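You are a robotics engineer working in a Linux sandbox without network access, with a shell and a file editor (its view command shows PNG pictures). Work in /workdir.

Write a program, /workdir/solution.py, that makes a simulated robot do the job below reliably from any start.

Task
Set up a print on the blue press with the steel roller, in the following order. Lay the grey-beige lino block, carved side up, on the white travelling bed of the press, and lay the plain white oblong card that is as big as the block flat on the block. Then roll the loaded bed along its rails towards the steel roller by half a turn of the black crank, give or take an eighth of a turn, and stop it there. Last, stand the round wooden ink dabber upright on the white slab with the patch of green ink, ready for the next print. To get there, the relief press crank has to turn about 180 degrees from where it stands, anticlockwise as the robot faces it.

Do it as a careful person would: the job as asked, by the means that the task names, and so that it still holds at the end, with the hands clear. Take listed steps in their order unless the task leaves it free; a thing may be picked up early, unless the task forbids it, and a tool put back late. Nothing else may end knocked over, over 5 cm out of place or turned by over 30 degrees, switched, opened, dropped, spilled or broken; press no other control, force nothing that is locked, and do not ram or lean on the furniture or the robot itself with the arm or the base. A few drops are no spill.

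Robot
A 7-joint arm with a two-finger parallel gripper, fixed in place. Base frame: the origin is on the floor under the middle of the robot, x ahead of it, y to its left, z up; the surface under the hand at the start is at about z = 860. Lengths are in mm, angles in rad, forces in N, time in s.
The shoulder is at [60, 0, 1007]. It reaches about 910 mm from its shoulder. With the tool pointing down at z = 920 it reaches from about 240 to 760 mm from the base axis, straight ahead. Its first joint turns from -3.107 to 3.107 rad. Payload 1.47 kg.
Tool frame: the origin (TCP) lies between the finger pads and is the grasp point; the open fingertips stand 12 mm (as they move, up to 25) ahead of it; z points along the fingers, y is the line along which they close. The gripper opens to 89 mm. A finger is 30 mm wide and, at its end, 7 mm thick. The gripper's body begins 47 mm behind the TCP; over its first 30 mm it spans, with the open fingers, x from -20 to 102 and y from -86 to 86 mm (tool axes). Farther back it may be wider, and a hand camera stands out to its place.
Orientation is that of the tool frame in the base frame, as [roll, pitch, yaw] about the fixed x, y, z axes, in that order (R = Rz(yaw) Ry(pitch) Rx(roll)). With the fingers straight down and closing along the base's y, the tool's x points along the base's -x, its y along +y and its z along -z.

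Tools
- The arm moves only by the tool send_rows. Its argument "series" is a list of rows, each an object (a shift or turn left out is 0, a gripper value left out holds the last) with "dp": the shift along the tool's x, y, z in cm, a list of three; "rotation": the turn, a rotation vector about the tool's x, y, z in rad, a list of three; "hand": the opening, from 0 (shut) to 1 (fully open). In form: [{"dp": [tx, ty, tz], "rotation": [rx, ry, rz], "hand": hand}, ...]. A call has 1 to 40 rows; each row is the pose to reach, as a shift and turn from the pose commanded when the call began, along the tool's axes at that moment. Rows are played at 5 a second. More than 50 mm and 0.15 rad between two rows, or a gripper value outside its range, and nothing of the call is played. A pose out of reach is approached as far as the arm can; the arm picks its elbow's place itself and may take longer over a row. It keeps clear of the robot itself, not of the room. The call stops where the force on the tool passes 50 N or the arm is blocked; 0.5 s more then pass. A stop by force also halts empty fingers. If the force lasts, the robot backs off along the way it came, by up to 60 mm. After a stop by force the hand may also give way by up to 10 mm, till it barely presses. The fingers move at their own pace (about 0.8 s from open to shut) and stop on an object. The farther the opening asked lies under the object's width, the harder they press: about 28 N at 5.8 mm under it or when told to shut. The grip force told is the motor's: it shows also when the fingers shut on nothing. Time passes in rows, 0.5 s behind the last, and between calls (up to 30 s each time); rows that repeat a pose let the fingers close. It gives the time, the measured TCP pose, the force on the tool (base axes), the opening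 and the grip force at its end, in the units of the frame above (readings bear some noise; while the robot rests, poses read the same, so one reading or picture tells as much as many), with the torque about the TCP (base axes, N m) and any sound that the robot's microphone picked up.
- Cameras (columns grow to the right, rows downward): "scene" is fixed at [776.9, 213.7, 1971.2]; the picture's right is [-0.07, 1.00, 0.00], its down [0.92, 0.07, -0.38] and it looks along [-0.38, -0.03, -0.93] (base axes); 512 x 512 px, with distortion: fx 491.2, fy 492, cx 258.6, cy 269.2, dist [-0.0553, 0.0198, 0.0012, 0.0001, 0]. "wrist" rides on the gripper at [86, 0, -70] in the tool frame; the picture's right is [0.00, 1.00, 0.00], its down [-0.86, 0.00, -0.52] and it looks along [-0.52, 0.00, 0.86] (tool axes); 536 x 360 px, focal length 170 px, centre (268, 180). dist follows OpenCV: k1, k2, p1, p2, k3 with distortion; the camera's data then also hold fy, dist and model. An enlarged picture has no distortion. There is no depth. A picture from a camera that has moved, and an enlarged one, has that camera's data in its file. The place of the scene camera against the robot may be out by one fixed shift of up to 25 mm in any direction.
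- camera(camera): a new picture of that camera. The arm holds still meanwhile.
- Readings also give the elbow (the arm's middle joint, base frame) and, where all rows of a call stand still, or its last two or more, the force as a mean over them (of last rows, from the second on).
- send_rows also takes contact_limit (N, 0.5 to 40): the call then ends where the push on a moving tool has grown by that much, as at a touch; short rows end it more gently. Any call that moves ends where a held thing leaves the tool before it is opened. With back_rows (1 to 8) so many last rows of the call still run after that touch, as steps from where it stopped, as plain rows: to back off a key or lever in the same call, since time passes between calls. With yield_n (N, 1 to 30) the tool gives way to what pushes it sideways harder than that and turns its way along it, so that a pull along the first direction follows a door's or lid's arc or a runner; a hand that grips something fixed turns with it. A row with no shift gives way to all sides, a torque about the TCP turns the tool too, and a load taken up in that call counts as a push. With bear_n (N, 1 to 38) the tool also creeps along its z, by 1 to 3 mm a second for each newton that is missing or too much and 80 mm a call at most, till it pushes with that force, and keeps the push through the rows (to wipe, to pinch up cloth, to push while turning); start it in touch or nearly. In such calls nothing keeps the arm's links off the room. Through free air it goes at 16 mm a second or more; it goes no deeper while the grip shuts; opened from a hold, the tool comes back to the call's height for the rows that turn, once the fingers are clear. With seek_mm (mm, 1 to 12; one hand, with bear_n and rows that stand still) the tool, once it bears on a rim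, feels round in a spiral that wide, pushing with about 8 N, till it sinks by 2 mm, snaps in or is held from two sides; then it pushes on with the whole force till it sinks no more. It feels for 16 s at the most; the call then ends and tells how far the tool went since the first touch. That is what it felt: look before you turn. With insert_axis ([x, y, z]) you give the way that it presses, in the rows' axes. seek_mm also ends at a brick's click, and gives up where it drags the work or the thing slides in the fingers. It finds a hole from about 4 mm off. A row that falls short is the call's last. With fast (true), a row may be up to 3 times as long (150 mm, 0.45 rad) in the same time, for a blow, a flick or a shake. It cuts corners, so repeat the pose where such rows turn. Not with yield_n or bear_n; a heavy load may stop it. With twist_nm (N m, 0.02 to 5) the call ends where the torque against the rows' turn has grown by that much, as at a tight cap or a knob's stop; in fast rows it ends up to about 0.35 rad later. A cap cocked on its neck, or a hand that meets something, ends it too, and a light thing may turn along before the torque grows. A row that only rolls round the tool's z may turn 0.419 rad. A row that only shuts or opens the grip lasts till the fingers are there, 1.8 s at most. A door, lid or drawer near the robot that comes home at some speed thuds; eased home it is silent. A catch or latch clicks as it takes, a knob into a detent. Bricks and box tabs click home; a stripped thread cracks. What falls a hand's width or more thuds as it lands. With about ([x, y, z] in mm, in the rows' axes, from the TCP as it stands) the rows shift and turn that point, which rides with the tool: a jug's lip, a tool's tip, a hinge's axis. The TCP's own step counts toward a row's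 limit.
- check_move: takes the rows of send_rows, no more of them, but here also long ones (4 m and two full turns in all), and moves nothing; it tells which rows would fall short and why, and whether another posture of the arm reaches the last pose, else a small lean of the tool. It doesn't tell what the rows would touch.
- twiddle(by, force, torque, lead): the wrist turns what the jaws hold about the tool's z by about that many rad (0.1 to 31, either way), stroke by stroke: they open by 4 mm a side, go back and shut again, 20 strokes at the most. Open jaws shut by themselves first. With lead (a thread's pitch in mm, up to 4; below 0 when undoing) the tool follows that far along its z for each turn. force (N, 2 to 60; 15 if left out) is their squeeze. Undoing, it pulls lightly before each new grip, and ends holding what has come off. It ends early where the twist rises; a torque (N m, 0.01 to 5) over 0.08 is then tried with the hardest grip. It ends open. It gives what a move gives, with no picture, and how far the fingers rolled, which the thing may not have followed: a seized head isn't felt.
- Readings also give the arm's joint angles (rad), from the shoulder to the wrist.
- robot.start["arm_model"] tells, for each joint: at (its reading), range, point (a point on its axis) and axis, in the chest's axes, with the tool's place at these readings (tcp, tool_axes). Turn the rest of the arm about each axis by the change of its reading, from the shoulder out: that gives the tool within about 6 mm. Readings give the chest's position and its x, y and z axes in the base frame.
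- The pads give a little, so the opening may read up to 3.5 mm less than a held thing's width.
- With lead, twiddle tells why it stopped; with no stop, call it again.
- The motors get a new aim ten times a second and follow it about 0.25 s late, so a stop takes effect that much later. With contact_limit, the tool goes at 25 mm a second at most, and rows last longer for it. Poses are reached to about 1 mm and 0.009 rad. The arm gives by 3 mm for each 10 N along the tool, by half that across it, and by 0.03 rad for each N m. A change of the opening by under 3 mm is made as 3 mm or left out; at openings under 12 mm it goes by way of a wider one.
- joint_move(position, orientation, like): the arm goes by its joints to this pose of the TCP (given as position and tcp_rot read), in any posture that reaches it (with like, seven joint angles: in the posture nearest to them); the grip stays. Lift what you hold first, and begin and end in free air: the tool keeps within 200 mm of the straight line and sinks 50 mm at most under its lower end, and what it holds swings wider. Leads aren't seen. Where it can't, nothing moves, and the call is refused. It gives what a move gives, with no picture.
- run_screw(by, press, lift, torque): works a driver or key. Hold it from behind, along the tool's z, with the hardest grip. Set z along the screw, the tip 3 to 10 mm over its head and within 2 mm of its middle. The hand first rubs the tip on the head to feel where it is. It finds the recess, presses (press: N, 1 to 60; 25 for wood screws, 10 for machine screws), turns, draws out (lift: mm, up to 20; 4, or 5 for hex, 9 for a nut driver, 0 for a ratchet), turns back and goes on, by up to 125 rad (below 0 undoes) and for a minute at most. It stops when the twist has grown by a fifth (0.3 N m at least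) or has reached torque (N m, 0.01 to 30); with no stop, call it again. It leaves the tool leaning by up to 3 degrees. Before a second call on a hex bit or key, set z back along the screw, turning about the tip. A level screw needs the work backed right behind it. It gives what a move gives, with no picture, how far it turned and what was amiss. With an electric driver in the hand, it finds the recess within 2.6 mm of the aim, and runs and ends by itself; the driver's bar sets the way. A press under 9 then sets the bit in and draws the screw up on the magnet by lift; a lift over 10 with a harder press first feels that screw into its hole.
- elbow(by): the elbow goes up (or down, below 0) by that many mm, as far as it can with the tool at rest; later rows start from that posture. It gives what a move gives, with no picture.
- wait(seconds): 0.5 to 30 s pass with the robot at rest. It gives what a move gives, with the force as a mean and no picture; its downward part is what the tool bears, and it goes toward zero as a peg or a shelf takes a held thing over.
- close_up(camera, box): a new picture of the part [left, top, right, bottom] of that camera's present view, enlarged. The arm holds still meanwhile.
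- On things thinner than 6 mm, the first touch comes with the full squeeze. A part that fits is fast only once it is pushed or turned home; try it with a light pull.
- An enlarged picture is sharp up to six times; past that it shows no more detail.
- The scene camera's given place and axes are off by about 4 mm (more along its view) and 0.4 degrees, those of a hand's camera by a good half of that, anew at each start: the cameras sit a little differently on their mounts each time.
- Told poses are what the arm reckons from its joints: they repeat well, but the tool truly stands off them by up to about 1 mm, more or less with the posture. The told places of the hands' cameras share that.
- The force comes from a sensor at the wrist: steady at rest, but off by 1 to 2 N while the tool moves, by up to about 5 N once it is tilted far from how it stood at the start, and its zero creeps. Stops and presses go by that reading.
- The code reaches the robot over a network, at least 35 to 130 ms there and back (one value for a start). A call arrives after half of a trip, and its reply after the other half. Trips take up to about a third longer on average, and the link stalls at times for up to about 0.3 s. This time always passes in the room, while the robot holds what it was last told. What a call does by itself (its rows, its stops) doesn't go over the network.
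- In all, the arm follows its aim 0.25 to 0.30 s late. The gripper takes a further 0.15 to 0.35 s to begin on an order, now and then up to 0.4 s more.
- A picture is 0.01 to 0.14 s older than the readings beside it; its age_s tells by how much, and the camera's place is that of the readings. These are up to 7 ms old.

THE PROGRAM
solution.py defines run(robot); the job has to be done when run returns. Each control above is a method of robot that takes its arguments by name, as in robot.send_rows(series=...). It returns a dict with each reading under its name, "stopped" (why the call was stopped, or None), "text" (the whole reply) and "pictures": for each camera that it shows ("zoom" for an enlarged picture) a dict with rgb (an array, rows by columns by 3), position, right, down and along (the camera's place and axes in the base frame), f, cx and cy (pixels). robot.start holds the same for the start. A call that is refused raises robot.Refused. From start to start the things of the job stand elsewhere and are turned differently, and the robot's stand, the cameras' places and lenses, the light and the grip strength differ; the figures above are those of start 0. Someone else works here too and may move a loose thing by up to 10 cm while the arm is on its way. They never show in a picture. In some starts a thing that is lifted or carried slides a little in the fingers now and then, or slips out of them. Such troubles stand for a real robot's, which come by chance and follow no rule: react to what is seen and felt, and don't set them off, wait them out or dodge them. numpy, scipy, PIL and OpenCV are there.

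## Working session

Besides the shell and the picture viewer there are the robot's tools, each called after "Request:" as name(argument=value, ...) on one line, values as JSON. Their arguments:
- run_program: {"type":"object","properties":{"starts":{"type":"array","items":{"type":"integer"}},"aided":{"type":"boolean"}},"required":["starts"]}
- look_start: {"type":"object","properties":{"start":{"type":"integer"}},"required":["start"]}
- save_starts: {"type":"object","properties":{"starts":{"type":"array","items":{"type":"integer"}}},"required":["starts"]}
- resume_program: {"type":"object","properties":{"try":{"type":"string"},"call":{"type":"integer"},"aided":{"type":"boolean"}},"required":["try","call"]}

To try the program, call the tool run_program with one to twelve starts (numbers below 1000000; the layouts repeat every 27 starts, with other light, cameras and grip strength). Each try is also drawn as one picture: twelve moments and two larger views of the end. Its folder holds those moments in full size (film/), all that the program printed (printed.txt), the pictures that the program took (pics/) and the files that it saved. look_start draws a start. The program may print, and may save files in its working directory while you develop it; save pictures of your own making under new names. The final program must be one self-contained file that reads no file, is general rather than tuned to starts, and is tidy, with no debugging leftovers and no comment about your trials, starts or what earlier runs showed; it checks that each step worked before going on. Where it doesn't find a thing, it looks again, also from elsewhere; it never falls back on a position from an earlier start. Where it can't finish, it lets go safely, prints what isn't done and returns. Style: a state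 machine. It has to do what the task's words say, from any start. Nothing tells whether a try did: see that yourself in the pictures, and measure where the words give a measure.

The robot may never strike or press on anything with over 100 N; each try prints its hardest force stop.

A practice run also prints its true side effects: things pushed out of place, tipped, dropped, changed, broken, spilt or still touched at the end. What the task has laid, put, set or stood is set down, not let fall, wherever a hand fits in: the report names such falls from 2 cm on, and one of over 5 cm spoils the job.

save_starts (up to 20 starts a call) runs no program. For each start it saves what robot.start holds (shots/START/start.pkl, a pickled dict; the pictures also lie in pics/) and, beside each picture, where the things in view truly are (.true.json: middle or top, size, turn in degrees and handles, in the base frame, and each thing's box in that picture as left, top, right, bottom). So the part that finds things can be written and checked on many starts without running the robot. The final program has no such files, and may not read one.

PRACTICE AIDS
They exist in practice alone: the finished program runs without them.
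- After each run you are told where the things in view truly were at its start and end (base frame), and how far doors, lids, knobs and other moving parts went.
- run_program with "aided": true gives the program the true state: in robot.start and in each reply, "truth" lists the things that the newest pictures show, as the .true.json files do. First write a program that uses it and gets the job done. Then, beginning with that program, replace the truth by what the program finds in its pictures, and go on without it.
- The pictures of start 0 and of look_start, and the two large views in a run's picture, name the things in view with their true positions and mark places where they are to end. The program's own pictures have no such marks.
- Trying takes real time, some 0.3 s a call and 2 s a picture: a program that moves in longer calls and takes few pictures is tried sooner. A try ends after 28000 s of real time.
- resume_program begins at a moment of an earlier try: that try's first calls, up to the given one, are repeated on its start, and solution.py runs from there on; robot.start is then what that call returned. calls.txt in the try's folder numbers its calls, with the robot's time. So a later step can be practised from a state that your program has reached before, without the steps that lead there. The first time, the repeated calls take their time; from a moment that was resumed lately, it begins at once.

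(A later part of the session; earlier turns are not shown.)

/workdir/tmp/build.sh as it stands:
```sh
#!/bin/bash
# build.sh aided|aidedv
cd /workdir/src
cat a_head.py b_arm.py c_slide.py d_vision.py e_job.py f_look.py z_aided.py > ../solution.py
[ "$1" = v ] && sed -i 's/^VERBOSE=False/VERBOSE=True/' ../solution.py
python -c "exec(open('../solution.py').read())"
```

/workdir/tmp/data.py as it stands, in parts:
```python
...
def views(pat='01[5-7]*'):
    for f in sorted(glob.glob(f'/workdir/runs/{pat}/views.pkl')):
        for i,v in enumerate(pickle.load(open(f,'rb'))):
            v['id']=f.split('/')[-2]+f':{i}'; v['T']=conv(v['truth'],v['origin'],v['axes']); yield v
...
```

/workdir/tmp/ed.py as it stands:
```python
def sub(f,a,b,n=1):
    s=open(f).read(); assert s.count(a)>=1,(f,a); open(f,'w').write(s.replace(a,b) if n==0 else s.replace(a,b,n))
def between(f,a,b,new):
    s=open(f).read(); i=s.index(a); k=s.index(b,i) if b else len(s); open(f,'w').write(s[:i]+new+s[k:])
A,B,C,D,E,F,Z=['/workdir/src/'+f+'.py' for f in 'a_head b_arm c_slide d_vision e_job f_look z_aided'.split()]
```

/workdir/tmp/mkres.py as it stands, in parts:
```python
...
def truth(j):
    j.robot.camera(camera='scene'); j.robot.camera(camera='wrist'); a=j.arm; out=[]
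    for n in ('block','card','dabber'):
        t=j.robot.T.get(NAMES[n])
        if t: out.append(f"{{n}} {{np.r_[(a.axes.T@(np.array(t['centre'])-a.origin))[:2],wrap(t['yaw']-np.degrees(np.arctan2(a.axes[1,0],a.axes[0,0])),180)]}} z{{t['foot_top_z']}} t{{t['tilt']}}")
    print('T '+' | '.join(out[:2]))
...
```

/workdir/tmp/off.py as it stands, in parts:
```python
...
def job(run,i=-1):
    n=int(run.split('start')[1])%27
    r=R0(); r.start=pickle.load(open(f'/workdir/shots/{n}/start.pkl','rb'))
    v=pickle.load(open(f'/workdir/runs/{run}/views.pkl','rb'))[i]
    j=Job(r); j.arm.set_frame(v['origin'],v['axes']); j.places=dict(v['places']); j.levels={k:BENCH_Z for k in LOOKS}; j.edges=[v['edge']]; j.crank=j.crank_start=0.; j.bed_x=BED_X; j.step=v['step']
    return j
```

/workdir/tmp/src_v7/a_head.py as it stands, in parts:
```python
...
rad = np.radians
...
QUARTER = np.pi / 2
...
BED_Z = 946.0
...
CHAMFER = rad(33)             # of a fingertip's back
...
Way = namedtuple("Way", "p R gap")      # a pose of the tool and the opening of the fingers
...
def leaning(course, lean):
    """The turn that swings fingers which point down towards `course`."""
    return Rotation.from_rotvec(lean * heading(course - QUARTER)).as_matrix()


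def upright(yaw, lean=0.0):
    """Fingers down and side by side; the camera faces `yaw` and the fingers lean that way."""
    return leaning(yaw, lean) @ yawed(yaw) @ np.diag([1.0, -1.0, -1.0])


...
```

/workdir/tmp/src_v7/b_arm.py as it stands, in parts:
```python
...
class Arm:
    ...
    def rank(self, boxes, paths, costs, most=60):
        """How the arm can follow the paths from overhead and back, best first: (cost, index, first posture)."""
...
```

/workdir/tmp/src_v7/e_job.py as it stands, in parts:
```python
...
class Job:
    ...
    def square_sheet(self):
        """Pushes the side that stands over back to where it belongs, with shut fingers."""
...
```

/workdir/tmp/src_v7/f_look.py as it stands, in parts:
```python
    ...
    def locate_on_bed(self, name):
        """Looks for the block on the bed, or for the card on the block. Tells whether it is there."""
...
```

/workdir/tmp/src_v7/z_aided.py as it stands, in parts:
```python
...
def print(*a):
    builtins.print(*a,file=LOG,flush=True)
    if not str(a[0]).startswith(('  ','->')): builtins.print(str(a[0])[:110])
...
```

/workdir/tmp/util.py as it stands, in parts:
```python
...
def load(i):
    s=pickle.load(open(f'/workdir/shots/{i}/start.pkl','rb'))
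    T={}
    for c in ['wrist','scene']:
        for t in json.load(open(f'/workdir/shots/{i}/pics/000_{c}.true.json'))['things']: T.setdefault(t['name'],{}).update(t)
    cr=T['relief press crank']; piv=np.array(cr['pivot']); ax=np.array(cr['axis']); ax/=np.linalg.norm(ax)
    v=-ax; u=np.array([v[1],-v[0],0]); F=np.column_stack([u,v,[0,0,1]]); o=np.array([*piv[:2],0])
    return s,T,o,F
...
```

```bash
cd /workdir; cat tmp/off.py; python - <<'E'
exec(open('tmp/ed.py').read())
between(E,"        # A finger that hangs over the card's edge","        paths = []\n        for R, _ in hands:\n            end = Way(spot",
'''        # A finger that hangs over the card's edge pinches it on to the block; one that leans far back rides up on it.
        hands = [(leaning(course + QUARTER, aside) @ leaning(course, CHAMFER * (k % 2) - overhang)
                  @ upright(course + k * QUARTER), 1.5 * abs(aside) + 4 * overhang)
                 for aside, overhang, k in product(rad([0, -18, 18, -32, 32]), rad([-4, 5, 15, 25, 35]), range(4))
                 if k % 2 == 0 or overhang > rad(10)]
''')
E
cat > tmp/t10.py <<'E'
import sys,glob
exec(open('/workdir/tmp/off.py').read())
E
bash tmp/build.sh
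```

```text
import sys,pickle; sys.path.insert(0,'/workdir/tmp')
import numpy as np
exec(''.join(open(f'/workdir/src/{f}.py').read() for f in ['a_head','b_arm','c_slide','d_vision','e_job','f_look']))
np.set_printoptions(precision=1,suppress=True,linewidth=200)
class R0:
    class Refused(Exception): pass
def job(run,i=-1):
    n=int(run.split('start')[1])%27
    r=R0(); r.start=pickle.load(open(f'/workdir/shots/{n}/start.pkl','rb'))
    v=pickle.load(open(f'/workdir/runs/{run}/views.pkl','rb'))[i]
    j=Job(r); j.arm.set_frame(v['origin'],v['axes']); j.places=dict(v['places']); j.levels={k:BENCH_Z for k in LOOKS}; j.edges=[v['edge']]; j.crank=j.crank_start=0.; j.bed_x=BED_X; j.step=v['step']
    return j
```

```bash
cd /workdir; cat > tmp/t10.py <<'E'
import sys,glob,os
exec(open('/workdir/tmp/off.py').read())
from multiprocessing import Pool
class Stop(Exception): pass
def one(run):
    j=job(run); j.step=1; out=[]
    j.places={'block':np.array([-168.,0,0])}; j.levels={'block':BED_Z,'card':BED_Z+6}
    for d in ((10,0),(-10,0),(0,10),(0,-10)):
        j.places['card']=j.places['block']+np.r_[d,0.01]
        def app(paths,costs,purpose,boxes):
            r=j.arm.rank(boxes,paths,costs)
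            out.append(f"{r[0][1]:3d}:{r[0][0]:.1f}({len(set(x[1] for x in r))})" if r else 'NONE'); raise Stop
        j.approach=app
        try: j.square_sheet()
        except Stop: pass
    return f"{run} {j.arm.model.shoulder[:2]} "+'  '.join(out)
runs=[os.path.basename(d) for d in sorted(glob.glob('/workdir/runs/047*')+glob.glob('/workdir/runs/035*'))]
print([(int(a),int(o),k) for a,o,k in product([0,-18,18,-32,32],[-4,5,15,25,35],range(4)) if k%2==0 or o>10][:20])
with Pool(4) as p:
    for s in p.map(one,runs): print(s)
E
nproc; OMP_NUM_THREADS=1 python tmp/t10.py
```

```text
2
[(0, -4, 0), (0, -4, 2), (0, 5, 0), (0, 5, 2), (0, 15, 0), (0, 15, 1), (0, 15, 2), (0, 15, 3), (0, 25, 0), (0, 25, 1), (0, 25, 2), (0, 25, 3), (0, 35, 0), (0, 35, 1), (0, 35, 2), (0, 35, 3), (-18, -4, 0), (-18, -4, 2), (-18, 5, 0), (-18, 5, 2)]
035_start3023 [  93.  -609.7]   0:1.0(24)   32:1.0(34)    4:2.2(26)    0:0.3(44)
035_start3024 [-116.7 -677.5]  16:1.9(22)   32:1.0(34)   10:2.5(14)    0:0.3(40)
035_start3025 [-370.9 -676.6]  16:2.3(18)   32:1.0(27)   10:2.7(17)    0:0.5(37)
035_start3026 [-319.4 -727.1]  18:2.4(14)   32:1.1(25)   14:3.5(8)    0:0.4(26)
035_start3027 [-360.1 -610.6]   3:1.7(26)    0:0.6(40)   10:2.6(25)    0:0.3(50)
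035_start3028 [-301.5 -619.2]   0:1.2(28)    0:0.8(39)   10:2.6(24)    0:0.3(50)
035_start3029 [-160.4 -659.9]   0:1.3(26)    0:0.8(42)   10:2.6(18)    0:0.3(48)
035_start3030 [-314.8 -574.4]   0:1.3(28)    0:0.7(42)   10:2.7(24)    0:0.4(53)
035_start3031 [-319.2 -576.9]   0:1.3(28)    0:0.8(42)   10:2.5(24)    0:0.2(52)
035_start3032 [-316.4 -727.2]  18:2.1(14)   32:1.0(26)   14:3.4(8)    0:0.3(26)
035_start3033 [-265.3 -677.8]  16:2.3(20)   32:1.0(26)   10:2.8(16)    0:0.5(40)
035_start3034 [-222.2 -678.1]  16:1.9(20)   32:1.0(32)   10:2.5(14)    0:0.3(40)
047_start3035 [-370.8 -675.2]  16:1.9(18)   32:0.9(27)   10:2.5(17)    0:0.3(37)
047_start3036 [-319.5 -728.3]  20:2.4(14)   32:0.9(25)   14:3.3(8)    0:0.2(26)
047_start3037 [-168.8 -627.3]   0:1.2(26)    0:0.8(42)   10:2.5(22)    0:0.2(49)
047_start3038 [ -69.7 -727.5]  16:1.9(16)   32:1.1(24)   14:3.4(9)    0:0.3(27)
047_start3039 [-259.  -610.2]   0:1.4(28)    0:0.7(40)   10:2.6(24)    0:0.3(50)
047_start3040 [-250.5 -669. ]   4:1.9(22)    0:0.7(40)   10:2.5(17)    0:0.2(41)
047_start3041 [-267.7 -677.1]  16:1.9(20)   32:1.0(26)   10:2.5(16)    0:0.3(40)
047_start3042 [-208.  -560.5]   0:1.4(28)    0:0.6(44)   10:2.6(26)    0:0.3(54)
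047_start3043 [-370.3 -726.2]  26:3.2(10)   32:0.9(22)   14:3.5(6)    0:0.3(22)
047_start3044 [-269.9 -628.3]   0:1.2(28)    0:0.8(39)   10:2.6(22)    0:0.3(48)
047_start3045 [-317.5 -628.1]   3:1.8(24)    0:0.8(40)   10:2.7(21)    0:0.4(45)
047_start3046 [-319.3 -677.3]  16:2.0(18)   32:1.0(29)   10:2.6(15)    0:0.3(38)
```

```bash
cd /workdir; cat > tmp/p5.py <<'E'
def go(j):
    j.visits[0,'find_sheet']+=1; j.levels['block']=BED_Z
    j.locate_on_bed('block'); j.square_sheet(); j.locate_on_bed('block'); truth(j)
E
python tmp/mkres.py 057_start2062 tmp/p5.py 19
```

```text
(no output)
```

Request:
resume_program(try="057_start2062", call=90, aided=true)

```text
start 2062: the program ran to its end; ended at 182 s after 24 calls; force stops 0; side effects: none; picture: runs/058_start2062/film.png
truly, at the start (base frame, mm): lino block middle [516.0, 144.0, 863.0], turned 41.0 degrees; relief press bed top top [578.0, 440.0, 946.0], turned -45.0 degrees; printing card middle [396.0, 212.0, 860.0], turned -44.0 degrees; relief press crank middle [687.0, 319.0, 984.0], turned to 0.0 degrees (shut 0.0, open 667.0); ink dabber middle [261.0, 340.0, 907.0], turned -156.0 degrees; ink slab middle [721.0, -1.0, 864.0], turned -176.0 degrees; relief press bed middle [578.0, 440.0, 940.0], slid to 0.0 (shut 0.0, open 326.0)
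truly, at the end (base frame, mm): lino block middle [573.0, 443.0, 949.0], turned -45.0 degrees; relief press bed top top [578.0, 440.0, 946.0], turned -45.0 degrees; printing card middle [396.0, 212.0, 860.0], turned -44.0 degrees; relief press crank middle [687.0, 319.0, 984.0], turned to 0.0 degrees (shut 0.0, open 667.0); ink dabber middle [261.0, 340.0, 907.0], turned -156.0 degrees; ink slab middle [721.0, -1.0, 864.0], turned -176.0 degrees; relief press bed middle [578.0, 440.0, 940.0], slid to 0.0 (shut 0.0, open 326.0)
truly, parts that move: relief press crank turns from 0 (shut) to 667 (open) degrees: 0 at the start, 0 to 0 on the way, 0 at the end; relief press bed slides from 0 (shut) to 326 (open) mm: 0 at the start, 0 to 0 on the way, 0 at the end; lino drawer slides from 0 (shut) to 416 (open) mm: 0 at the start, 0 to 0 on the way, 0 at the end; tenth drying rack leaf turns from 0 (shut) to 40 (open) degrees: -0 at the start, -0 to -0 on the way, -0 at the end; ninth drying rack leaf turns from 0 (shut) to 40 (open) degrees: -0 at the start, -0 to -0 on the way, -0 at the end; eighth drying rack leaf turns from 0 (shut) to 40 (open) degrees: -0 at the start, -0 to -0 on the way, -0 at the end; flower press platen slides from 0 (shut) to 33 (open) mm: 0 at the start, 0 to 0 on the way, 0 at the end
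T block [-168.2   -0.5    0.1] z[946.0, 952.0] t0 | card [-129.5 -289.     1.1] z[860.0, 861.0] t0
```

```bash
cd /workdir; awk '$2>222 && $2<234' runs/035_start3032/calls.txt; head -5 runs/045_start3032/calls.txt; python - <<'E'
import pickle
v=pickle.load(open('runs/035_start3032/views.pkl','rb'))
for i,x in enumerate(v): print(i,x['calls'][:3], x['step'], end=';')
E
cat > tmp/p6.py <<'E'
def go(j):
    j.visits[0,'find_sheet']+=1; j.levels['block']=BED_Z; j.levels['card']=BED_Z+6; j.step=1
    state=j.find_sheet
    while state.__name__!='find_crank':
        state=state()
        if state.__name__=='check_sheet': truth(j)
E
```

```text
137 222.8 s send_rows
138 222.8 s camera
139 226.1 s send_rows
140 227.9 s joint_move
141 228.0 s check_move
142 229.8 s send_rows
143 229.8 s camera
144 229.9 s close_up
145 233.4 s send_rows
1 0.1 s camera
2 0.1 s camera
3 4.9 s joint_move
4 4.9 s check_move
5 6.7 s send_rows
0 ['find_press'] 0;1 ['view', 'find_press'] 0;2 ['view', 'look', 'measure_press'] 0;3 ['view', 'look', 'measure_press'] 0;4 ['view', 'look', 'measure_press'] 0;5 ['view', 'look', 'locate_crank'] 0;6 ['view', 'look', 'survey_bench'] 0;7 ['view', 'look', 'locate_on_bench'] 0;8 ['view', 'look', 'locate_on_bench'] 0;9 ['view', 'has_moved', 'slide_sheet'] 0;10 ['view', 'look', 'locate_on_bench'] 0;11 ['view', 'has_moved', 'lay_sheet'] 0;12 ['view', 'look', 'locate_on_bed'] 0;13 ['close_view', 'locate_on_bed', '<genexpr>'] 0;14 ['view', 'look', 'locate_on_bench'] 1;15 ['view', 'has_moved', 'slide_sheet'] 1;16 ['view', 'look', 'locate_on_bench'] 1;17 ['view', 'has_moved', 'slide_sheet'] 1;18 ['view', 'look', 'locate_on_bench'] 1;19 ['view', 'has_moved', 'lay_sheet'] 1;20 ['view', 'look', 'locate_on_bench'] 1;21 ['view', 'look', 'locate_on_bench'] 1;22 ['view', 'look',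 'locate_on_bench'] 1;23 ['view', 'look', 'locate_on_bench'] 1;24 ['view', 'look', 'locate_on_bench'] 1;25 ['view', 'look', 'locate_on_bench'] 1;26 ['view', 'look', 'locate_on_bed'] 1;27 ['close_view', 'locate_on_bed', '<genexpr>'] 1;28 ['view', 'look', 'locate_on_bed'] 1;29 ['close_view', 'locate_on_bed', '<genexpr>'] 1;30 ['view', 'look', 'locate_on_bed'] 1;31 ['close_view', 'locate_on_bed', '<genexpr>'] 1;32 ['view', 'look', 'locate_on_bed'] 1;33 ['close_view', 'locate_on_bed', '<genexpr>'] 1;34 ['view', 'look', 'locate_on_bed'] 1;35 ['close_view', 'locate_on_bed', '<genexpr>'] 1;36 ['view', 'look', 'locate_on_bed'] 1;37 ['close_view', 'locate_on_bed', '<genexpr>'] 1;38 ['view', 'look', 'locate_on_bed'] 1;39 ['close_view', 'locate_on_bed', '<genexpr>'] 1;40 ['view', 'look', 'locate_crank'] 2;41 ['view', 'look', 'locate_crank'] 2;42 ['view', 'look', 'locate_on_bench'] 3;43 ['view', 'look', 'locate_on_bench'] 3;44 ['view', 'has_moved', 'move_dabber'] 3;45 ['view', 'has_moved', 'move_dabber'] 3;46 ['view', 'look', 'locate_on_bench'] 3;47 ['view', 'look', 'locate_dabber'] 3;
```

```bash
cd /workdir; python tmp/mkres.py 035_start3032 tmp/p6.py 27
```

```text
(no output)
```

Request:
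resume_program(try="035_start3032", call=144, aided=true)

```text
start 3032: the program ran to its end; ended at 262 s after 24 calls; force stops 0; side effects: none; picture: runs/059_start3032/film.png
truly, at the start (base frame, mm): lino block middle [652.0, 54.0, 863.0], turned -16.0 degrees; relief press bed top top [684.0, 405.0, 946.0], turned -45.0 degrees; printing card middle [502.0, 177.0, 860.0], turned -44.0 degrees; relief press crank middle [793.0, 284.0, 984.0], turned to 0.0 degrees (shut 0.0, open 667.0); ink dabber middle [374.0, 241.0, 907.0], turned -81.0 degrees; ink slab middle [850.0, -75.0, 864.0], turned 82.0 degrees
truly, at the end (base frame, mm): lino block middle [682.0, 408.0, 949.0], turned -45.0 degrees; relief press bed top top [684.0, 405.0, 946.0], turned -45.0 degrees; printing card middle [680.0, 411.0, 953.0], turned -48.0 degrees; relief press crank middle [793.0, 284.0, 984.0], turned to 0.0 degrees (shut 0.0, open 667.0); ink dabber middle [374.0, 241.0, 907.0], turned -81.0 degrees; ink slab middle [850.0, -75.0, 864.0], turned 82.0 degrees; relief press bed middle [684.0, 405.0, 940.0], slid to 0.0 (shut 0.0, open 326.0); ink pot middle [782.0, 486.0, 1447.0], turned -27.0 degrees; ink pot middle [732.0, 534.0, 1447.0], turned -31.0 degrees; ink pot middle [831.0, 435.0, 1447.0], turned -56.0 degrees; ink pot middle [881.0, 385.0, 1447.0], turned -29.0 degrees; ink pot middle [933.0, 333.0, 1447.0], turned -60.0 degrees; lino drawer middle [622.0, 273.0, 711.0], slid to 0.0 (shut 0.0, open 416.0)
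truly, parts that move: relief press crank turns from 0 (shut) to 667 (open) degrees: 0 at the start, 0 to 0 on the way, 0 at the end; relief press bed slides from 0 (shut) to 326 (open) mm: 0 at the start, 0 to 0 on the way, 0 at the end; lino drawer slides from 0 (shut) to 416 (open) mm: 0 at the start, 0 to 0 on the way, 0 at the end; tenth drying rack leaf turns from 0 (shut) to 40 (open) degrees: -0 at the start, -0 to -0 on the way, -0 at the end; ninth drying rack leaf turns from 0 (shut) to 40 (open) degrees: -0 at the start, -0 to -0 on the way, -0 at the end; eighth drying rack leaf turns from 0 (shut) to 40 (open) degrees: -0 at the start, -0 to -0 on the way, -0 at the end; card drawer slides from 0 (shut) to 416 (open) mm: 0 at the start, 0 to 0 on the way, 0 at the end; flower press screw turns from 0 (shut) to 1440 (open) degrees: 0 at the start, 0 to 0 on the way, 0 at the end
T block [-165.1    1.1   -0. ] z[946.0, 952.0] t0 | card [-170.1   -6.7   -8. ] z[952.0, 953.0] t0
T block [-165.1    1.1   -0. ] z[946.0, 952.0] t0 | card [-168.6    1.8   -3. ] z[952.0, 953.0] t0
```

```bash
cd /workdir; cp -r src tmp/src_v8; bash tmp/build.sh; grep -c DROP solution.py; grep -n "rad(\[-4" solution.py
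```

```text
0
1538:                 for aside, overhang, k in product(rad([0, -18, 18, -32, 32]), rad([-4, 5, 15, 25, 35]), range(4))
```

```bash
cd /workdir; sed -n 127,280p src/c_slide.py
```

```text
class Transfer:
    """The ways that take a sheet from `pose` at the bench's edge to `end`, where the hand's course is `end_course`.

    It is carried along the lane y = `lane`, with its far edge at the height z and tilted by `dip`.
    A `roll` of half a turn, either way, turns it over."""

    def __init__(self, name, pose, edge, end, end_course, camera_side, lane, z, dip, roll=0.0):
        course, offset, depth = Pinch.at_edge(pose, edge, camera_side)
        middle, high = at_height(pose, BENCH_Z), BED_Z + 32
        pinch = Pinch(name, camera_side, offset, depth)
        self.down, self.lift = pinch.pick_up(middle, course)
        pinch.depth -= PINCH_CREEP
        in_lane = pinch.held(np.array([pose[0], lane, z]), course, dip)
        self.carry = [pinch.held(middle + 22 * heading(course) + 18 * UP, course, PINCH_DIP), in_lane]
        if roll:
            self.carry += [in_lane._replace(R=in_lane.R @ yawed(part * roll)) for part in (0.5, 1.0)]
            pinch = Pinch(name, -camera_side, -offset, pinch.depth)
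        self.carry += [pinch.held(np.array([end[0], lane, z]), end_course, dip),
                       pinch.held(np.array([end[0], lane, high]), end_course, dip),
                       pinch.held(at_height(end, high) - FEEL_SHORT * heading(end_course), end_course, LAY_DIP)]
        self.pinch, self.path = pinch, self.down + self.lift + self.carry + pinch.let_down(end, end_course)

    def sheet_room(self, boxes):
        """How near the carried sheet comes to the boxes."""
        p, R, _ = subdivide([self.carry], 15.0, 0.1)
        return clearance(boxes, placed(self.pinch.rim(), p, R)).min()


class EdgeChart:
    """How awkward it is for the arm to take a sheet to the bed from each place and skew at the bench's edge."""

    def __init__(self, arm, boxes, edge, end):
        xs, skews = np.arange(-300.0, 340.0, 30.0), rad(np.arange(-54, 55, 18))
        paths = [Transfer("block", np.array([x, edge + INSET, skew]), edge, end, QUARTER, side,
                          -250.0, BENCH_Z + 22, rad(55)).path for side, x, skew in product((1, -1), xs, skews)]
        costs = np.full(len(paths), np.inf)
        for cost, index, _ in arm.rank(boxes, paths, np.zeros(len(paths)), most=None)[::-1]:
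            costs[index] = cost
        costs = np.minimum(0.6 * (costs - min(costs.min(), 100)), 25.0)
        self.tables = {side: RegularGridInterpolator((xs, skews), table, bounds_error=False, fill_value=np.inf)
                       for side, table in zip((1, -1), costs.reshape(2, len(xs), len(skews)))}
        self.failures = []           # poses from which the arm found no way after all

    def cost(self, pose, camera_side):
        place = np.column_stack([pose[:, 0], wrap(pose[:, 2], np.pi)])
        cost = self.tables[camera_side](place) + 0.5 * (place[:, 1] / rad(40)) ** 2
        for x, _, yaw in self.failures:
            cost += 25 * np.exp(-(((place - (x, wrap(yaw, np.pi))) / (35, rad(15))) ** 2).sum(1))
        return cost


class SlidePlanner:
    """Finds up to three pushes that leave a sheet over the bench's edge where the hand can pinch it."""

    def __init__(self, name, start, fixed, loose, edge, chart):
        self.name, self.start, self.edge, self.chart = name, start, edge, chart
        self.things, self.boxes = fixed + loose, fixed + loose + [bench(edge)]
        rim = outline(start, SHEET_HALF, BENCH_Z - 25)      # what the sheet lies on already doesn't stop it
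        self.fixed, self.loose = ([one for one in boxes if clearance([one], rim).min() > -7] for boxes in (fixed, loose))

    def pinch_cost(self, pose, mind_the_hand):
        """How awkward the pinch is at the poses [n, 3]; endless where there is none."""
        best = np.full(len(pose), np.inf)
        for camera_side in (1, -1):
            fit = Pinch.is_possible(pose, self.edge, camera_side, spare=1.0)
            cost = self.chart.cost(pose[fit], camera_side)
            if mind_the_hand:
                course, offset, _ = Pinch.at_edge(pose[fit], self.edge, camera_side)
                way = Pinch(self.name, camera_side, 0.0, PINCH_DEPTH).held(BENCH_Z * UP, 0.0, PINCH_DIP)
                p = pose[fit] * (1, 1, 0) + yawed(course) @ way.p + offset[:, None] * heading(course + QUARTER)
                cost += hand_cost(self.boxes, p[:, None], (yawed(course) @ way.R)[:, None], 20.0, 4.0)
            best[fit] = np.minimum(best[fit], cost)
        return best

    def stance_cost(self, stance, track, side, bend):
        """The cost of the pushes in that stance; endless where the hand would meet something."""
        p, R = stance.poses(self.name, track, side, bend)
        toes = placed(stance.toes, p + UP, R)
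        cost = (stance.cost + hand_cost(self.boxes, p, R, stance.gap, 3.0)
                + shortfall(clearance(self.things, toes).min((-1, -2)), 10.0, 1.0))
        within = (toes[..., ::2, 1] - self.edge).reshape(toes.shape[:-2] + (5, 2)).max(-2)
        climbs = ((within[..., 0, :] < 3) & (within.max(-2) > -3)).any(-1)
        off_bench = (within[..., 0, :].max(-1) < 3) | (toes[..., 0].min((-1, -2)) < BENCH_LEFT + 5)
        return np.where(climbs | off_bench, np.inf, cost)

    def push_cost(self, pose, push):
        """The cost of the pushes [n, 3] from the poses; endless where the sheet or the hand would meet something."""
        side, bend, length = push[:, 0].astype(int), push[:, 1], push[:, 2]
        track = push_track(pose, side, bend, length, 7)
        rim, cost = outline(track[:, 1:], SHEET_HALF, BENCH_Z - 25), np.zeros(len(push))
        for boxes, weight, wanted, least in ((self.loose, 3, 14.0, -3.0), (self.fixed, 2, 6.0, -7.0)):
            room = clearance(boxes, rim).min(2)
            on_the_way = room[:, 1:].min(1) - np.minimum(room[:, 0], 0)      # an overlap at the start may be left
            cost += weight * shortfall(np.minimum(on_the_way, room[:, -1]), wanted, least)
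        inset = np.minimum(track[:, 1:, 1] - self.edge, track[:, 1:, 0] - BENCH_LEFT - 30)
        cost[inset.min(1) < np.minimum(inset[:, 0], INSET) - 2] = np.inf
        hand = np.full(len(push), np.inf)
        for stance in STANCES:
            open_ = np.isfinite(cost) & (hand > stance.cost + 0.4)
            hand[open_] = np.minimum(
                hand[open_], self.stance_cost(stance, track[open_][:, [0, 2, 4, 7]], side[open_], bend[open_]))
        return cost + hand

    def options(self, pose, lengths):
        """All pushes from the poses [n, 3], to the edge or by the given lengths: (from which pose, push, end)."""
        kinds = np.array([(side, PUSH_BEND[side % 2] * part) for side in range(4) for part in (-1, -0.5, 1e-4, 0.5, 1)])
        parent, kind = (grid.ravel() for grid in np.indices((len(pose), len(kinds))))
        side, bend = kinds[kind].T
        reach = length_to(pose[parent], side, bend, self.edge + INSET)
        length = np.concatenate([reach] + [np.full(len(parent), value) for value in lengths])
        parent, side, bend = (np.tile(column, len(lengths) + 1) for column in (parent, side, bend))
        keep = (length > 1) & (length < 260) & (np.abs(bend * length) < rad(100))
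        parent, push = parent[keep], np.column_stack([side, bend, length])[keep]
        return parent, push, slid(pose[parent], *push.T)

    def plan(self):
        """First pushes of the best plans, best first; failing those, pushes that bring the sheet into the open."""
        pose, spent, first, found = self.start[None], np.zeros(1), None, []
        for depth in range(3):
            parent, push, end = self.options(pose, np.arange(20, 230, 20) if depth < 2 else ())
            cost = spent[parent] + 1 + push[:, 2] / 250 + 0.4 * np.abs(push[:, 1] * push[:, 2])
            opening = push if first is None else first[parent]
            total = cost + self.pinch_cost(end, mind_the_hand=False)
            order = np.argsort(total)[:min(2500, np.isfinite(total).sum())]
            total = (cost[order] + self.push_cost(pose[parent[order]], push[order])
                     + self.pinch_cost(end[order], mind_the_hand=True))
            found += [(total[k], tuple(opening[order[k]])) for k in np.flatnonzero(np.isfinite(total))]
            if depth == 2 or min(found, default=(np.inf,))[0] < depth + 2.9:
                break
            leads_on = (push[:, 2] > 12) & (end[:, 1] > self.edge + 5) & (end[:, 1] < max(-160, self.start[1] + 10))
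            order = np.flatnonzero(leads_on)[np.argsort(cost[leads_on])]
            if depth:
                cell = np.round(end[order] / (15, 15, rad(10))).astype(int) % (1000, 1000, 18)
                order = order[np.sort(np.unique(cell, axis=0, return_index=True)[1])][:5000]
            cost = cost[order] + self.push_cost(pose[parent[order]], push[order])
            free = np.isfinite(cost)
            pose, spent, first = end[order[free]], cost[free], opening[order[free]]
            gain = abs(self.start[1] - self.edge - 90) - np.abs(pose[:, 1] - self.edge - 90)
            found += [(100 + spent[k] - gain[k] / 30, tuple(first[k])) for k in np.flatnonzero(gain > 8)]
        return [(int(side), bend, length) for side, bend, length in dict.fromkeys(push for _, push in sorted(found))]

    def plan_aside(self, x):
        """Pushes that take the sheet farther from x and leave it well on the bench, best first."""
        parent, push, end = self.options(self.start[None], np.arange(20, 230, 20))
        cost = (self.push_cost(self.start[None][parent], push) + shortfall(end[:, 1] - self.edge, 80.0, 35.0)
                + 8 * shortfall(np.abs(end[:, 0] - x), 260.0, min(abs(self.start[0] - x) + 15, 250.0)))
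        return [(int(push[k, 0]), *push[k, 1:]) for k in np.argsort(cost) if np.isfinite(cost[k])]
```

```bash
cd /workdir; cat src/d_vision.py
```

```text
# ---------------------------------------------------------------- seeing
# Colours are (lightness, warmth, pinkness) on a log scale, and are judged against the surface round a thing.

COLOUR_AXES = np.array([[1 / 3, 1, 1], [1 / 3, 0, -2], [1 / 3, -1, 1]], np.float32)

# Where a thing is seen; how well its colours and its outline show there, and how much of it is in sight (0 to 1).
Sighting = namedtuple("Sighting", "pose match support seen")


class View:
    """A picture placed in the arm's working frame; what the hand hides in a wrist picture is left out."""

    def __init__(self, picture, arm, from_wrist=True):
        self.eye = arm.axes.T @ (picture["position"] - arm.origin)
        self.frame = arm.axes.T @ np.column_stack([picture[axis] for axis in ("right", "down", "along")])
        self.focal = np.array([picture["f"], picture.get("fy", picture["f"])])
        self.centre = np.array([picture["cx"], picture["cy"]])
        self.distortion = picture.get("dist", (0.0,) * 5)
        blur = max(0.4, picture["f"] / 600) if from_wrist else 0.6
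        self.image = np.log(cv2.GaussianBlur(picture["rgb"].astype(np.float32), (0, 0), blur) + 8) @ COLOUR_AXES
        self.tool = arm.here.R
        if from_wrist:
            self.correct(arm.camera_error)
            self.hide_hand(arm.here._replace(gap=arm.reply["finger_gap"]))

    def correct(self, error):
        """Allows for a shift and a turn of the camera, given in the tool's frame."""
        self.eye = self.eye + self.tool @ error[:3]
        self.frame = Rotation.from_rotvec(self.tool @ error[3:]).as_matrix() @ self.frame

    def hide_hand(self, hand):
        p, R, gap = hand
        tip, swing = tip_length(gap), knuckle_angle(gap) + rad(27)
        knuckle_y, knuckle_z = 23 + 55 * np.sin(swing), 55 * np.cos(swing) - 97
        heel = [(gap / 2 - 1, tip - 52), (gap / 2 + 16, tip - 42)]
        finger = [(gap / 2 - 1, tip + 1), (gap / 2 + 7, tip + 1), (gap / 2 + 13, tip - 10)]
        knuckle = [(knuckle_y + 4, knuckle_z + 4), (knuckle_y + 8, knuckle_z - 10), (knuckle_y - 35, knuckle_z - 15)]
        hulls = [[(x, side * y, z) for x in (-15, 15) for y, z in heel + part]
                 for part in (finger, knuckle) for side in (-1, 1)]
        hulls.append([(x, y, z) for x, z in ((26, -48), (40, -80)) for y in (-70, 70)])
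        for hull in hulls:
            self.hide(placed(np.array(hull), p, R))

    def hide(self, corners):
        """Leaves out what a convex body with those corners hides."""
        pixels, hidden = self.pixels(corners), np.zeros(self.image.shape[:2], np.uint8)
        if np.isfinite(pixels).all():
            cv2.fillConvexPoly(hidden, cv2.convexHull(pixels.astype(np.int32)), 1)
        self.image[hidden > 0] = np.nan

    def pixels(self, points):
        x, y, depth = np.moveaxis((points - self.eye) @ self.frame, -1, 0)
        x, y = (np.clip(value / np.maximum(depth, 1.0), -9, 9) for value in (x, y))
        k1, k2, p1, p2, k3 = self.distortion
        r2 = np.minimum(x * x + y * y, 1.0)
        radial = 1 + r2 * (k1 + r2 * (k2 + r2 * k3))
        bent = np.stack([x * radial + 2 * p1 * x * y + p2 * (r2 + 2 * x * x),
                         y * radial + 2 * p2 * x * y + p1 * (r2 + 2 * y * y)], -1)
        return np.where(depth[..., None] > 1, bent * self.focal + self.centre, np.nan)

    def colours(self, points):
        """The colours at which points [..., n, 3] are seen; NaN out of sight."""
        pixels = np.nan_to_num(self.pixels(points), nan=-9).astype(np.float32)
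        found = cv2.remap(self.image, pixels.reshape(-1, *pixels.shape[-2:]), None, cv2.INTER_LINEAR,
                          borderValue=(np.nan,) * 3)
        return found.reshape(points.shape)

    def surface(self, zone, z):
        """The commonest colour in a zone (x from, x to, y from, y to) at that height; NaN out of sight."""
        colours = self.colours(grid(zone, 5.0, z)).reshape(-1, 3)
        colours = colours[np.isfinite(colours[:, 0])]
        return np.median(colours, 0) if len(colours) > 50 else np.full(3, np.nan)


def grid(zone, step, z):
    """Points [y, x] that cover a zone."""
    x, y = np.meshgrid(np.arange(zone[0], zone[1], step), np.arange(zone[2], zone[3], step))
    return np.stack([x, y, np.full(x.shape, z)], -1)


def around(place, reach):
    return place[0] - reach, place[0] + reach, place[1] - reach, place[1] + reach


def all_of(*margins):
    """Evidence from -1 to 1 that all the margins are positive; 0 where nothing is seen."""
    return np.nan_to_num(np.tanh(np.min(margins, 0))).astype(np.float32)


def woodiness(colour):
    """Warmth, allowing for the way in which wood pales in bright light."""
    return colour[..., 1] + 0.35 * np.maximum(colour[..., 0], -0.4)


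def like_lino(colour):
    light, warmth, pink = np.moveaxis(colour, -1, 0)
    return all_of((-0.055 - woodiness(colour)) / 0.06, (0.41 - light + warmth) / 0.05, (light + 0.9) / 0.2,
                  (warmth + 0.36) / 0.05, (0.07 - np.abs(pink + 0.01)) / 0.02)


def like_lino_on_white(colour):
    return all_of((colour[..., 1] - 0.1) / 0.04, (-0.2 - colour[..., 0]) / 0.1, (colour[..., 0] + 1.3) / 0.2)


def like_paper(colour):
    light, warmth, pink = np.moveaxis(colour, -1, 0)
    return all_of((light - warmth - 0.4) / 0.12, (-0.14 - warmth) / 0.06, (light - 0.02) / 0.1, (pink + 0.07) / 0.03)


def like_bench(colour):
    return all_of((woodiness(colour) + 0.13) / 0.04, (0.05 - colour[..., 2]) / 0.02, (colour[..., 0] + 1.2) / 0.2)


def like_dark_wood(colour):
    light, warmth, pink = np.moveaxis(np.nan_to_num(colour), -1, 0)
    return np.clip([(-0.3 - light) / 0.6, (warmth + 0.2) / 0.15, 0.4 + pink / 0.17], 0, 1).prod(0)


def like_black(colour):
    return all_of((-0.55 - colour[..., 0]) / 0.3, (colour[..., 1] + 0.75) / 0.1)


def best_matches(layers, zone, step, reach, yaws, count):
    """The best poses in the zone, well apart, each with its score.

    A layer is (evidence on the zone's grid widened by `reach`, function that weighs points in the thing's frame)."""
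    span = np.arange(-round(reach / step), round(reach / step) + 1) * step
    points = np.stack([*np.meshgrid(span, span), np.zeros((len(span),) * 2)], -1)
    scores = np.array([sum(cv2.matchTemplate(np.float32(evidence), np.float32(weigh(points @ yawed(yaw))), cv2.TM_CCORR)
                           for evidence, weigh in layers) for yaw in yaws])
    best, found = scores.max(0), []
    for _ in range(count):
        row, column = np.unravel_index(best.argmax(), best.shape)
        pose = np.array([zone[0] + column * step, zone[2] + row * step, yaws[scores[:, row, column].argmax()]])
        found.append((best[row, column], pose))
        cv2.circle(best, (int(column), int(row)), int(12 / step) + 4, -9, -1)
    return found


def widened(zone, step, reach, z):
    reach = round(reach / step) * step
    return grid(np.add(zone, (-reach, reach + step, -reach, reach + step)), step, z)


def balanced(inside, outside):
    return inside / inside.sum() / 2 - outside / outside.sum() / 2


def edge_offsets(view, middles, normals, lengths, reach, scale):
    """For each piece of edge: how far out along its normal the colour within gives way, and how clearly.

    `scale` is what counts as a clear change in each of the colour's three parts."""
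    out = np.arange(-reach - 3, reach + 3.1, 0.5)
    along = np.cross(UP, normals)[:, None] * np.outer(lengths, np.linspace(-0.4, 0.4, 9))[..., None]
    points = (middles[:, None] + along)[:, :, None] + normals[:, None, None] * out[:, None]
    colours = view.colours(points.reshape(len(middles), -1, 3)).reshape(points.shape).mean(1)
    seen = np.isfinite(colours).all((1, 2))
    offsets, strengths = np.zeros(len(middles)), np.full(len(middles), np.nan)
    if seen.any():
        ratio = np.exp((colours[seen] - np.median(colours[seen, :3], (0, 1))) @ np.linalg.inv(COLOUR_AXES))
        unlike = np.linalg.norm((ratio - 1) @ COLOUR_AXES / scale, axis=-1)
        rise = 4 * gaussian_filter1d(unlike, 2.0, order=1, mode="nearest")
        best = (rise[:, 6:-6] / (1 + unlike[:, :-12])).argmax(1) + 6
        near = np.abs(np.arange(len(out)) - best[:, None]) <= 4
        steep = near * np.maximum(rise - 0.6 * (rise * near).max(1, keepdims=True), 1e-6)
        pieces = np.arange(len(best))
        offsets[seen] = steep @ out / steep.sum(1)
        strengths[seen] = np.maximum(unlike[pieces, best + 3], unlike[pieces, best + 6]) - unlike[pieces, best - 6]
    return offsets, strengths


def pieces_of(corners, count):
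    """Cuts level edges, from corner to corner with the thing on the left, into (middle, outward normal, length)."""
    pieces = []
    for a, b in zip(np.array(corners[:-1], float), np.array(corners[1:], float)):
        length = np.linalg.norm(b - a)
        pieces += [(a + t * (b - a), np.cross(b - a, UP) / length, 0.9 * length / count)
                   for t in 0.04 + 0.92 * (np.arange(count) + 0.5) / count]
    return pieces


def measure_pieces(view, pieces, scale, pose, reach):
    """Of the pieces in sight, for a thing at `pose`: places, normals, offsets, strengths, and how the offsets
    grow with the thing's x, y, yaw (by 1/50 rad) and with the blur that swells it."""
    middles, normals, lengths = (np.array(column) for column in zip(*pieces))
    middles, normals = middles @ yawed(pose[2]).T, normals @ yawed(pose[2]).T
    rows = np.column_stack([normals[:, :2], np.cross(middles, normals)[:, 2] / 50, np.ones(len(pieces))])
    middles = middles + at_height(pose, 0)
    offsets, strengths = edge_offsets(view, middles, normals, lengths, reach, scale)
    return [column[np.isfinite(strengths)] for column in (middles, normals, offsets, strengths, rows)]


def best_change(rows, offsets, strengths, reach, stiffness):
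    """The change of the unknowns that explains the offsets, bar stray ones, and which pieces bear it out."""
    change = np.zeros(len(stiffness))
    for tolerance in reach / np.array([1, 1.5, 2, 2]):
        weights = np.clip(strengths - 0.4, 0, 1.5) / (1 + ((offsets - rows @ change) / tolerance) ** 2) ** 2
        change = np.linalg.solve(rows.T * weights @ rows + np.diag(stiffness), rows.T * weights @ offsets)
    return change, (strengths > 0.9) & (np.abs(offsets - rows @ change) < 2.2)


class Oblong:
    """A flat thing, known by its four edges and by its colour, which a round patch in the middle doesn't share."""

    def __init__(self, half, height, evidence, scale, patch=0.0):
        self.half, self.height, self.evidence, self.scale, self.patch = half, height, evidence, scale, patch

    def weigh(self, points):
        out, radius = (np.abs(points[..., :2]) - self.half).max(-1), np.linalg.norm(points, axis=-1)
        return balanced((out < 0) & (radius >= self.patch * 1.1), (out > 1) & (out < 11) | (radius < self.patch * 0.8))

    def weigh_rim(self, points):
        off = np.abs((np.abs(points[..., :2]) - self.half).max(-1))
        return balanced(off < 2.5, (off > 5) & (off < 11))

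    def fit(self, view, pose, level, reaches=(8.0, 4.0, 3.0)):
        """Moves the outline from `pose` on to the picture's edges: the new pose, its support, and how much is seen."""
        pieces = pieces_of(outline((0, 0, 0), self.half, level + self.height)[[0, 1, 2, 3, 0]], 4)
        for reach in reaches:
            _, _, offsets, strengths, rows = measure_pieces(view, pieces, self.scale, pose, reach)
            change, shown = best_change(rows, offsets, strengths, reach, (0.03, 0.03, 0.03, 3))
            pose = pose + change[:3] / (1, 1, 50)
        return pose, shown.sum() / max(len(shown), 1), len(shown) / len(pieces)

    def sightings(self, view, zone, level, surface):
        """The likeliest places in the zone, for a thing that rests at `level` on a surface of that colour."""
        step, reach = 3.0, np.hypot(*self.half) + 12
        colours = view.colours(widened(zone, step, reach, level + self.height)) - surface
        change = np.linalg.norm(np.gradient(colours / self.scale, axis=(0, 1)), axis=(0, 3))
        layers = [(0.75 * self.evidence(colours), self.weigh), (all_of(change / 0.6), self.weigh_rim)]
        for match, pose in best_matches(layers, zone, step, reach, rad(np.arange(-90, 90, 5)), 4):
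            pose, support, seen = self.fit(view, pose, level)
            yield Sighting(pose, match, support, seen)


class Dabber:
    """It is known by its dark round foot, part of which the handle hides."""

    FOOT_Z, REACH = 12.0, 36.0
    HANDLE = ((26, 11), (40, 9), (55, 11), (70, 13), (80, 14), (92, 9))         # height, radius

    def handle_mask(self, points, eye):
        """Which points of the foot's plane the handle hides; they and the eye are given from the foot's middle."""
        hidden = np.zeros(points.shape[:-1], bool)
        for height, radius in self.HANDLE:
            spread = eye[2] / (eye[2] - height + self.FOOT_Z)
            hidden |= np.linalg.norm(points[..., :2] - eye[:2] * (1 - spread), axis=-1) < radius * spread + 1
        return hidden

    def weigh(self, points, eye=None):
        out = np.linalg.norm(points, axis=-1) - DABBER_RADIUS
        shown = True if eye is None else ~self.handle_mask(points, eye)
        return balanced((out < -0.5) & (out > -12) & shown, (out > 0.5) & (out < 8) & shown)

    def sightings(self, view, zone, level, surface):
        def best(zone, step, weigh, count):
            evidence = like_dark_wood(view.colours(widened(zone, step, self.REACH, level + self.FOOT_Z)) - surface)
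            return best_matches([(evidence, weigh)], zone, step, self.REACH, [0.0], count)

        rim = DABBER_RADIUS * heading(np.arange(17) * np.pi / 8)
        for _, rough in best(zone, 3.0, self.weigh, 4):
            eye = view.eye - at_height(rough, level + self.FOOT_Z)
            match, pose = best(around(rough, 16), 1.0, lambda points: self.weigh(points, eye), 1)[0]
            middle = at_height(pose, level + self.FOOT_Z)
            normals = rim[~self.handle_mask(1.15 * rim, view.eye - middle)] / DABBER_RADIUS
            inner, outer = (view.colours(middle + normals[None] * (DABBER_RADIUS + out))[0] for out in (-3, 3))
            step = (like_dark_wood(inner - surface) - like_dark_wood(outer - surface) > 0.3) | ((outer - inner)[:, 0] > 0.25)
            seen = np.isfinite(inner + outer)[:, 0]
            yield Sighting(pose, 2.9 * match, step[seen].sum() / max(seen.sum(), 1), seen.sum() / max(len(seen), 6))


LOOKS = {"slab": Oblong(SLAB_HALF, SLAB_THICKNESS, like_paper, (0.12, 0.08, 0.07), patch=45.0),
         "block": Oblong(SHEET_HALF - 1.5, THICKNESS["block"], like_lino, (0.25, 0.08, 0.07)),
         "card": Oblong(SHEET_HALF, THICKNESS["card"], like_paper, (0.12, 0.08, 0.07)),
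         "dabber": Dabber()}
BLOCK_ON_BED = Oblong(SHEET_HALF - 1.5, THICKNESS["block"], like_lino_on_white, (0.15, 0.08, 0.1))
CARD_ON_BLOCK = Oblong(SHEET_HALF, THICKNESS["card"], None, (0.05, 0.08, 0.1))


def likeliest(sightings, leniency=0.0):
    """The best of the sightings that are good enough, or None."""
    good = [one for one in sightings if one.match > 0.42 and one.seen > 0.6
            and min(one.support - 0.6, one.match + one.support - 1.25) > -leniency]
    return max(good, key=lambda one: one.match + one.support * np.sqrt(one.seen), default=None)


def spot_stack(view, near, bed_x, white):
    """The poses of the card and of the block under it, near a pose on the bed; None if no card shows there."""
    def card_rim(points):
        out = (np.abs(points[..., :2]) - SHEET_HALF).max(-1)
        return balanced((out < 0) & (out > -6), (out > 0) & (out < 4))

    step, reach, level = 1.5, 85.0, BED_Z + THICKNESS["block"]
    zone, yaws = around(near, 48), near[2] + rad(np.arange(-30, 31, 2))
    colours = view.colours(widened(zone, step, reach, level)) - white
    paper = np.nan_to_num(np.clip(colours[..., 0] / 0.25, -1, 0.3) - np.clip(colours[..., 1] / 0.15, 0, 1))
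    card, support, _ = CARD_ON_BLOCK.fit(view, best_matches([(paper, card_rim)], zone, step, reach, yaws, 1)[0][1],
                                         level, (4.0, 3.0))
    points = widened(zone, step, reach, level)
    out = (np.abs((points - at_height(card, level)) @ yawed(card[2]))[..., :2] - SHEET_HALF).max(-1)
    lino = like_lino_on_white(colours)
    if support < 0.55 or (lino[out < -3] > 0).mean() > 0.15:
        return None

    def block_top(points):
        return (np.abs(points[..., :2]) <= SHEET_HALF).all(-1)

    on_bed = (np.abs(points[..., :2] - (bed_x, 0)) < BED_HALF - 4).all(-1)
    bare = np.where(out > 0, np.where(on_bed, lino, -0.2), 0.01)
    return card, best_matches([(bare, block_top)], zone, step, reach, card[2] + rad(np.arange(-30, 31)), 1)[0][1]


def shows_carving(view, pose, level):
    """Whether the lightness varies over the middle of the block, whose back is plain."""
    points = placed(grid((-42, 42, -26, 26), 1.0, THICKNESS["block"]), at_height(pose, level), yawed(pose[2]))
    light = view.colours(points)[..., 0]
    light = np.where(np.isfinite(light), light, np.nanmedian(light))
    return np.median(np.abs(cv2.GaussianBlur(light, (0, 0), 1.5) - cv2.GaussianBlur(light, (0, 0), 8))) > 0.018


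def spot_press(views, zone, step, yaws):
    """The press's rough pose in the zone, by its blue foot and its white bed, and how well it matches (to 1)."""
    def within(points, *parts):
        x, y = points[..., 0], points[..., 1]
        return np.any([(x > x0) & (x < x1) & (y > y0) & (y < y1) for x0, x1, y0, y1 in parts], 0)

    def foot(points):
        return balanced(within(points, (-288, 293, -116, -98), (70, 293, -116, 60)),
                        within(points, (-288, 335, -160, -120), (300, 335, -120, 60)))

    def bed(points):
        return balanced(within(points, (-280, -55, -88, 88)),
                        within(points, (-310, 290, -120, -96), (-310, -288, -96, 88), (70, 290, -96, 88)))

    reach, blue, white = 375.0, 0.0, 0.0
    for view in views:
        low, high = (view.colours(widened(zone, step, reach, z)) for z in (BENCH_Z + 12, BED_Z))
        usual = np.nanmedian(view.image[..., 0])
        blue += all_of((-0.2 - low[..., 1]) / 0.15, (usual - 0.2 - low[..., 0]) / 0.2) / len(views)
        white += all_of((0.24 - np.abs(high[..., 1])) / 0.06, (high[..., 0] - usual + 0.1) / 0.15) / len(views)
    match, pose = best_matches([(blue / 2, foot), (white / 2, bed)], zone, step, reach, yaws, 1)[0]
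    return pose, match


def fit_press(views, pose):
    """The press's exact pose and the error of the hand's camera, by the edges of the foot and of the bed in
    several views; and their support. The views are corrected on the way."""
    foot = [piece for corners, count in (([(-285, -114.5), (-60, -114.5)], 6), ([(60, -114.5), (285, -114.5)], 6),
                                         ([(290, -60), (290, 60)], 4))
            for piece in pieces_of([(x, y, BENCH_Z + 12.5) for x, y in corners], count)]
    bed = pieces_of(outline((BED_X, 0, 0), BED_HALF, BED_Z)[[0, 1, 2, 3, 0]], 6)
    error, units = np.zeros(6), np.array([1, 1, 1, 400, 400, 400])
    stiffness = np.array([0.01, 0.01, 0.01, 2, 1, 1, 0.5, 3, 3, 3])
    for reach in (16.0, 8.0, 4.0, 3.0):
        found = []
        for view, (pieces, scale) in product(views, ((foot, (0.5, 0.5, 2.0)), (bed, (0.15, 0.2, 0.2)))):
            places, normals, offsets, strengths, rows = measure_pieces(view, pieces, scale, pose, reach)
            rays = places - view.eye
            slopes = (rays * normals).sum(1) / rays[:, 2]        # above 0 the side under the edge shows
            by_shift = np.outer(slopes, UP) - normals
            by_error = np.hstack([by_shift @ view.tool, np.cross(rays, by_shift) @ view.tool])
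            found.append([part[slopes < 0.1] for part in
                          (np.hstack([rows, by_error / units]), offsets + by_error @ error, strengths)])
        change, shown = best_change(*map(np.concatenate, zip(*found)), reach, stiffness)
        for view in views:
            view.correct(change[4:] / units - error)
        pose, error = pose + change[:3] / (1, 1, 50), change[4:] / units
    return pose, error, shown.sum() / max(len(shown), 40)


def straight_edge(view, corners, count, scale):
    """How far outward of the corners' line an edge is seen; None where it doesn't show."""
    middles, normals, lengths = (np.array(column) for column in zip(*pieces_of(corners, count)))
    offsets, strengths = edge_offsets(view, middles, normals, lengths, 7.0, scale)
    offsets = offsets[strengths > 0.9]
    agreeing = np.abs(offsets - offsets[:, None]) < 1.5
    if len(offsets) == 0 or agreeing.sum(1).max() < max(3, count / 4):
        return None
    return offsets[agreeing[agreeing.sum(1).argmax()]].mean()


def steepest_rise(profile, width):
    """Where the profile rises most, comparing `width` values on either side."""
    return np.convolve(profile, np.repeat([1, -1], width), "valid").argmax() + width


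def spot_bench_edge(view, wood, xs, ys):
    """The y of the bench's front edge in that stretch, or None."""
    points = grid((*xs, *ys), 2.0, BENCH_Z)
    y = points[steepest_rise(like_bench(view.colours(points) - wood).mean(1), 6), 0, 1] - 1
    offset = straight_edge(view, [(x, y, BENCH_Z) for x in xs], int((xs[1] - xs[0]) / 25), (0.25, 0.08, 0.06))
    return None if offset is None else y - offset


def bed_colour(view, x):
    """The colour of the bed's long margins, between x and the roller."""
    colours = view.colours(np.concatenate([grid((x, -55, y, y + 18), 3.0, BED_Z) for y in (-84, 66)])).reshape(-1, 3)
    return np.nanmedian(colours[np.argsort(-colours[:, 0])[:len(colours) // 2]], 0)


def spot_bed(view):
    """The x of the bed's middle, by its left end, or None."""
    points = grid((-340, -70, -70, 10), 2.0, BED_Z)
    colours = view.colours(points) - bed_colour(view, -150)
    white = all_of((colours[..., 0] + 0.35) / 0.1, (0.15 - np.abs(colours[..., 1])) / 0.05)
    x = points[0, steepest_rise(white.mean(0), 12), 0] - 1
    offset = straight_edge(view, [(x, y, BED_Z) for y in (10, -75)], 6, (0.15, 0.2, 0.2))
    return None if offset is None else x - offset + BED_HALF[0]


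def spot_crank(view, wood, near):
    """The crank's angle: the given one, or one near it where its black handle shows clearly."""
    angles = near + rad(np.arange(-12.0, 13.0))
    y, out = (part.ravel() for part in np.meshgrid(np.arange(HANDLE_Y[0] - 14, -132, 3), np.arange(-22.0, 23, 2)))
    axis = handle_point(angles[:, None], y)
    across = np.cross(axis - view.eye, (0, 1, 0))
    points = axis + out[:, None] * across / np.linalg.norm(across, axis=-1, keepdims=True)
    beyond = np.maximum(np.abs(out) - HANDLE_RADIUS, HANDLE_Y[0] - y)
    scores = gaussian_filter1d(like_black(view.colours(points) - wood) @ balanced(beyond < -1, beyond > 2), 2)
    return angles[scores.argmax()] if scores.max() > 0.55 else near
```

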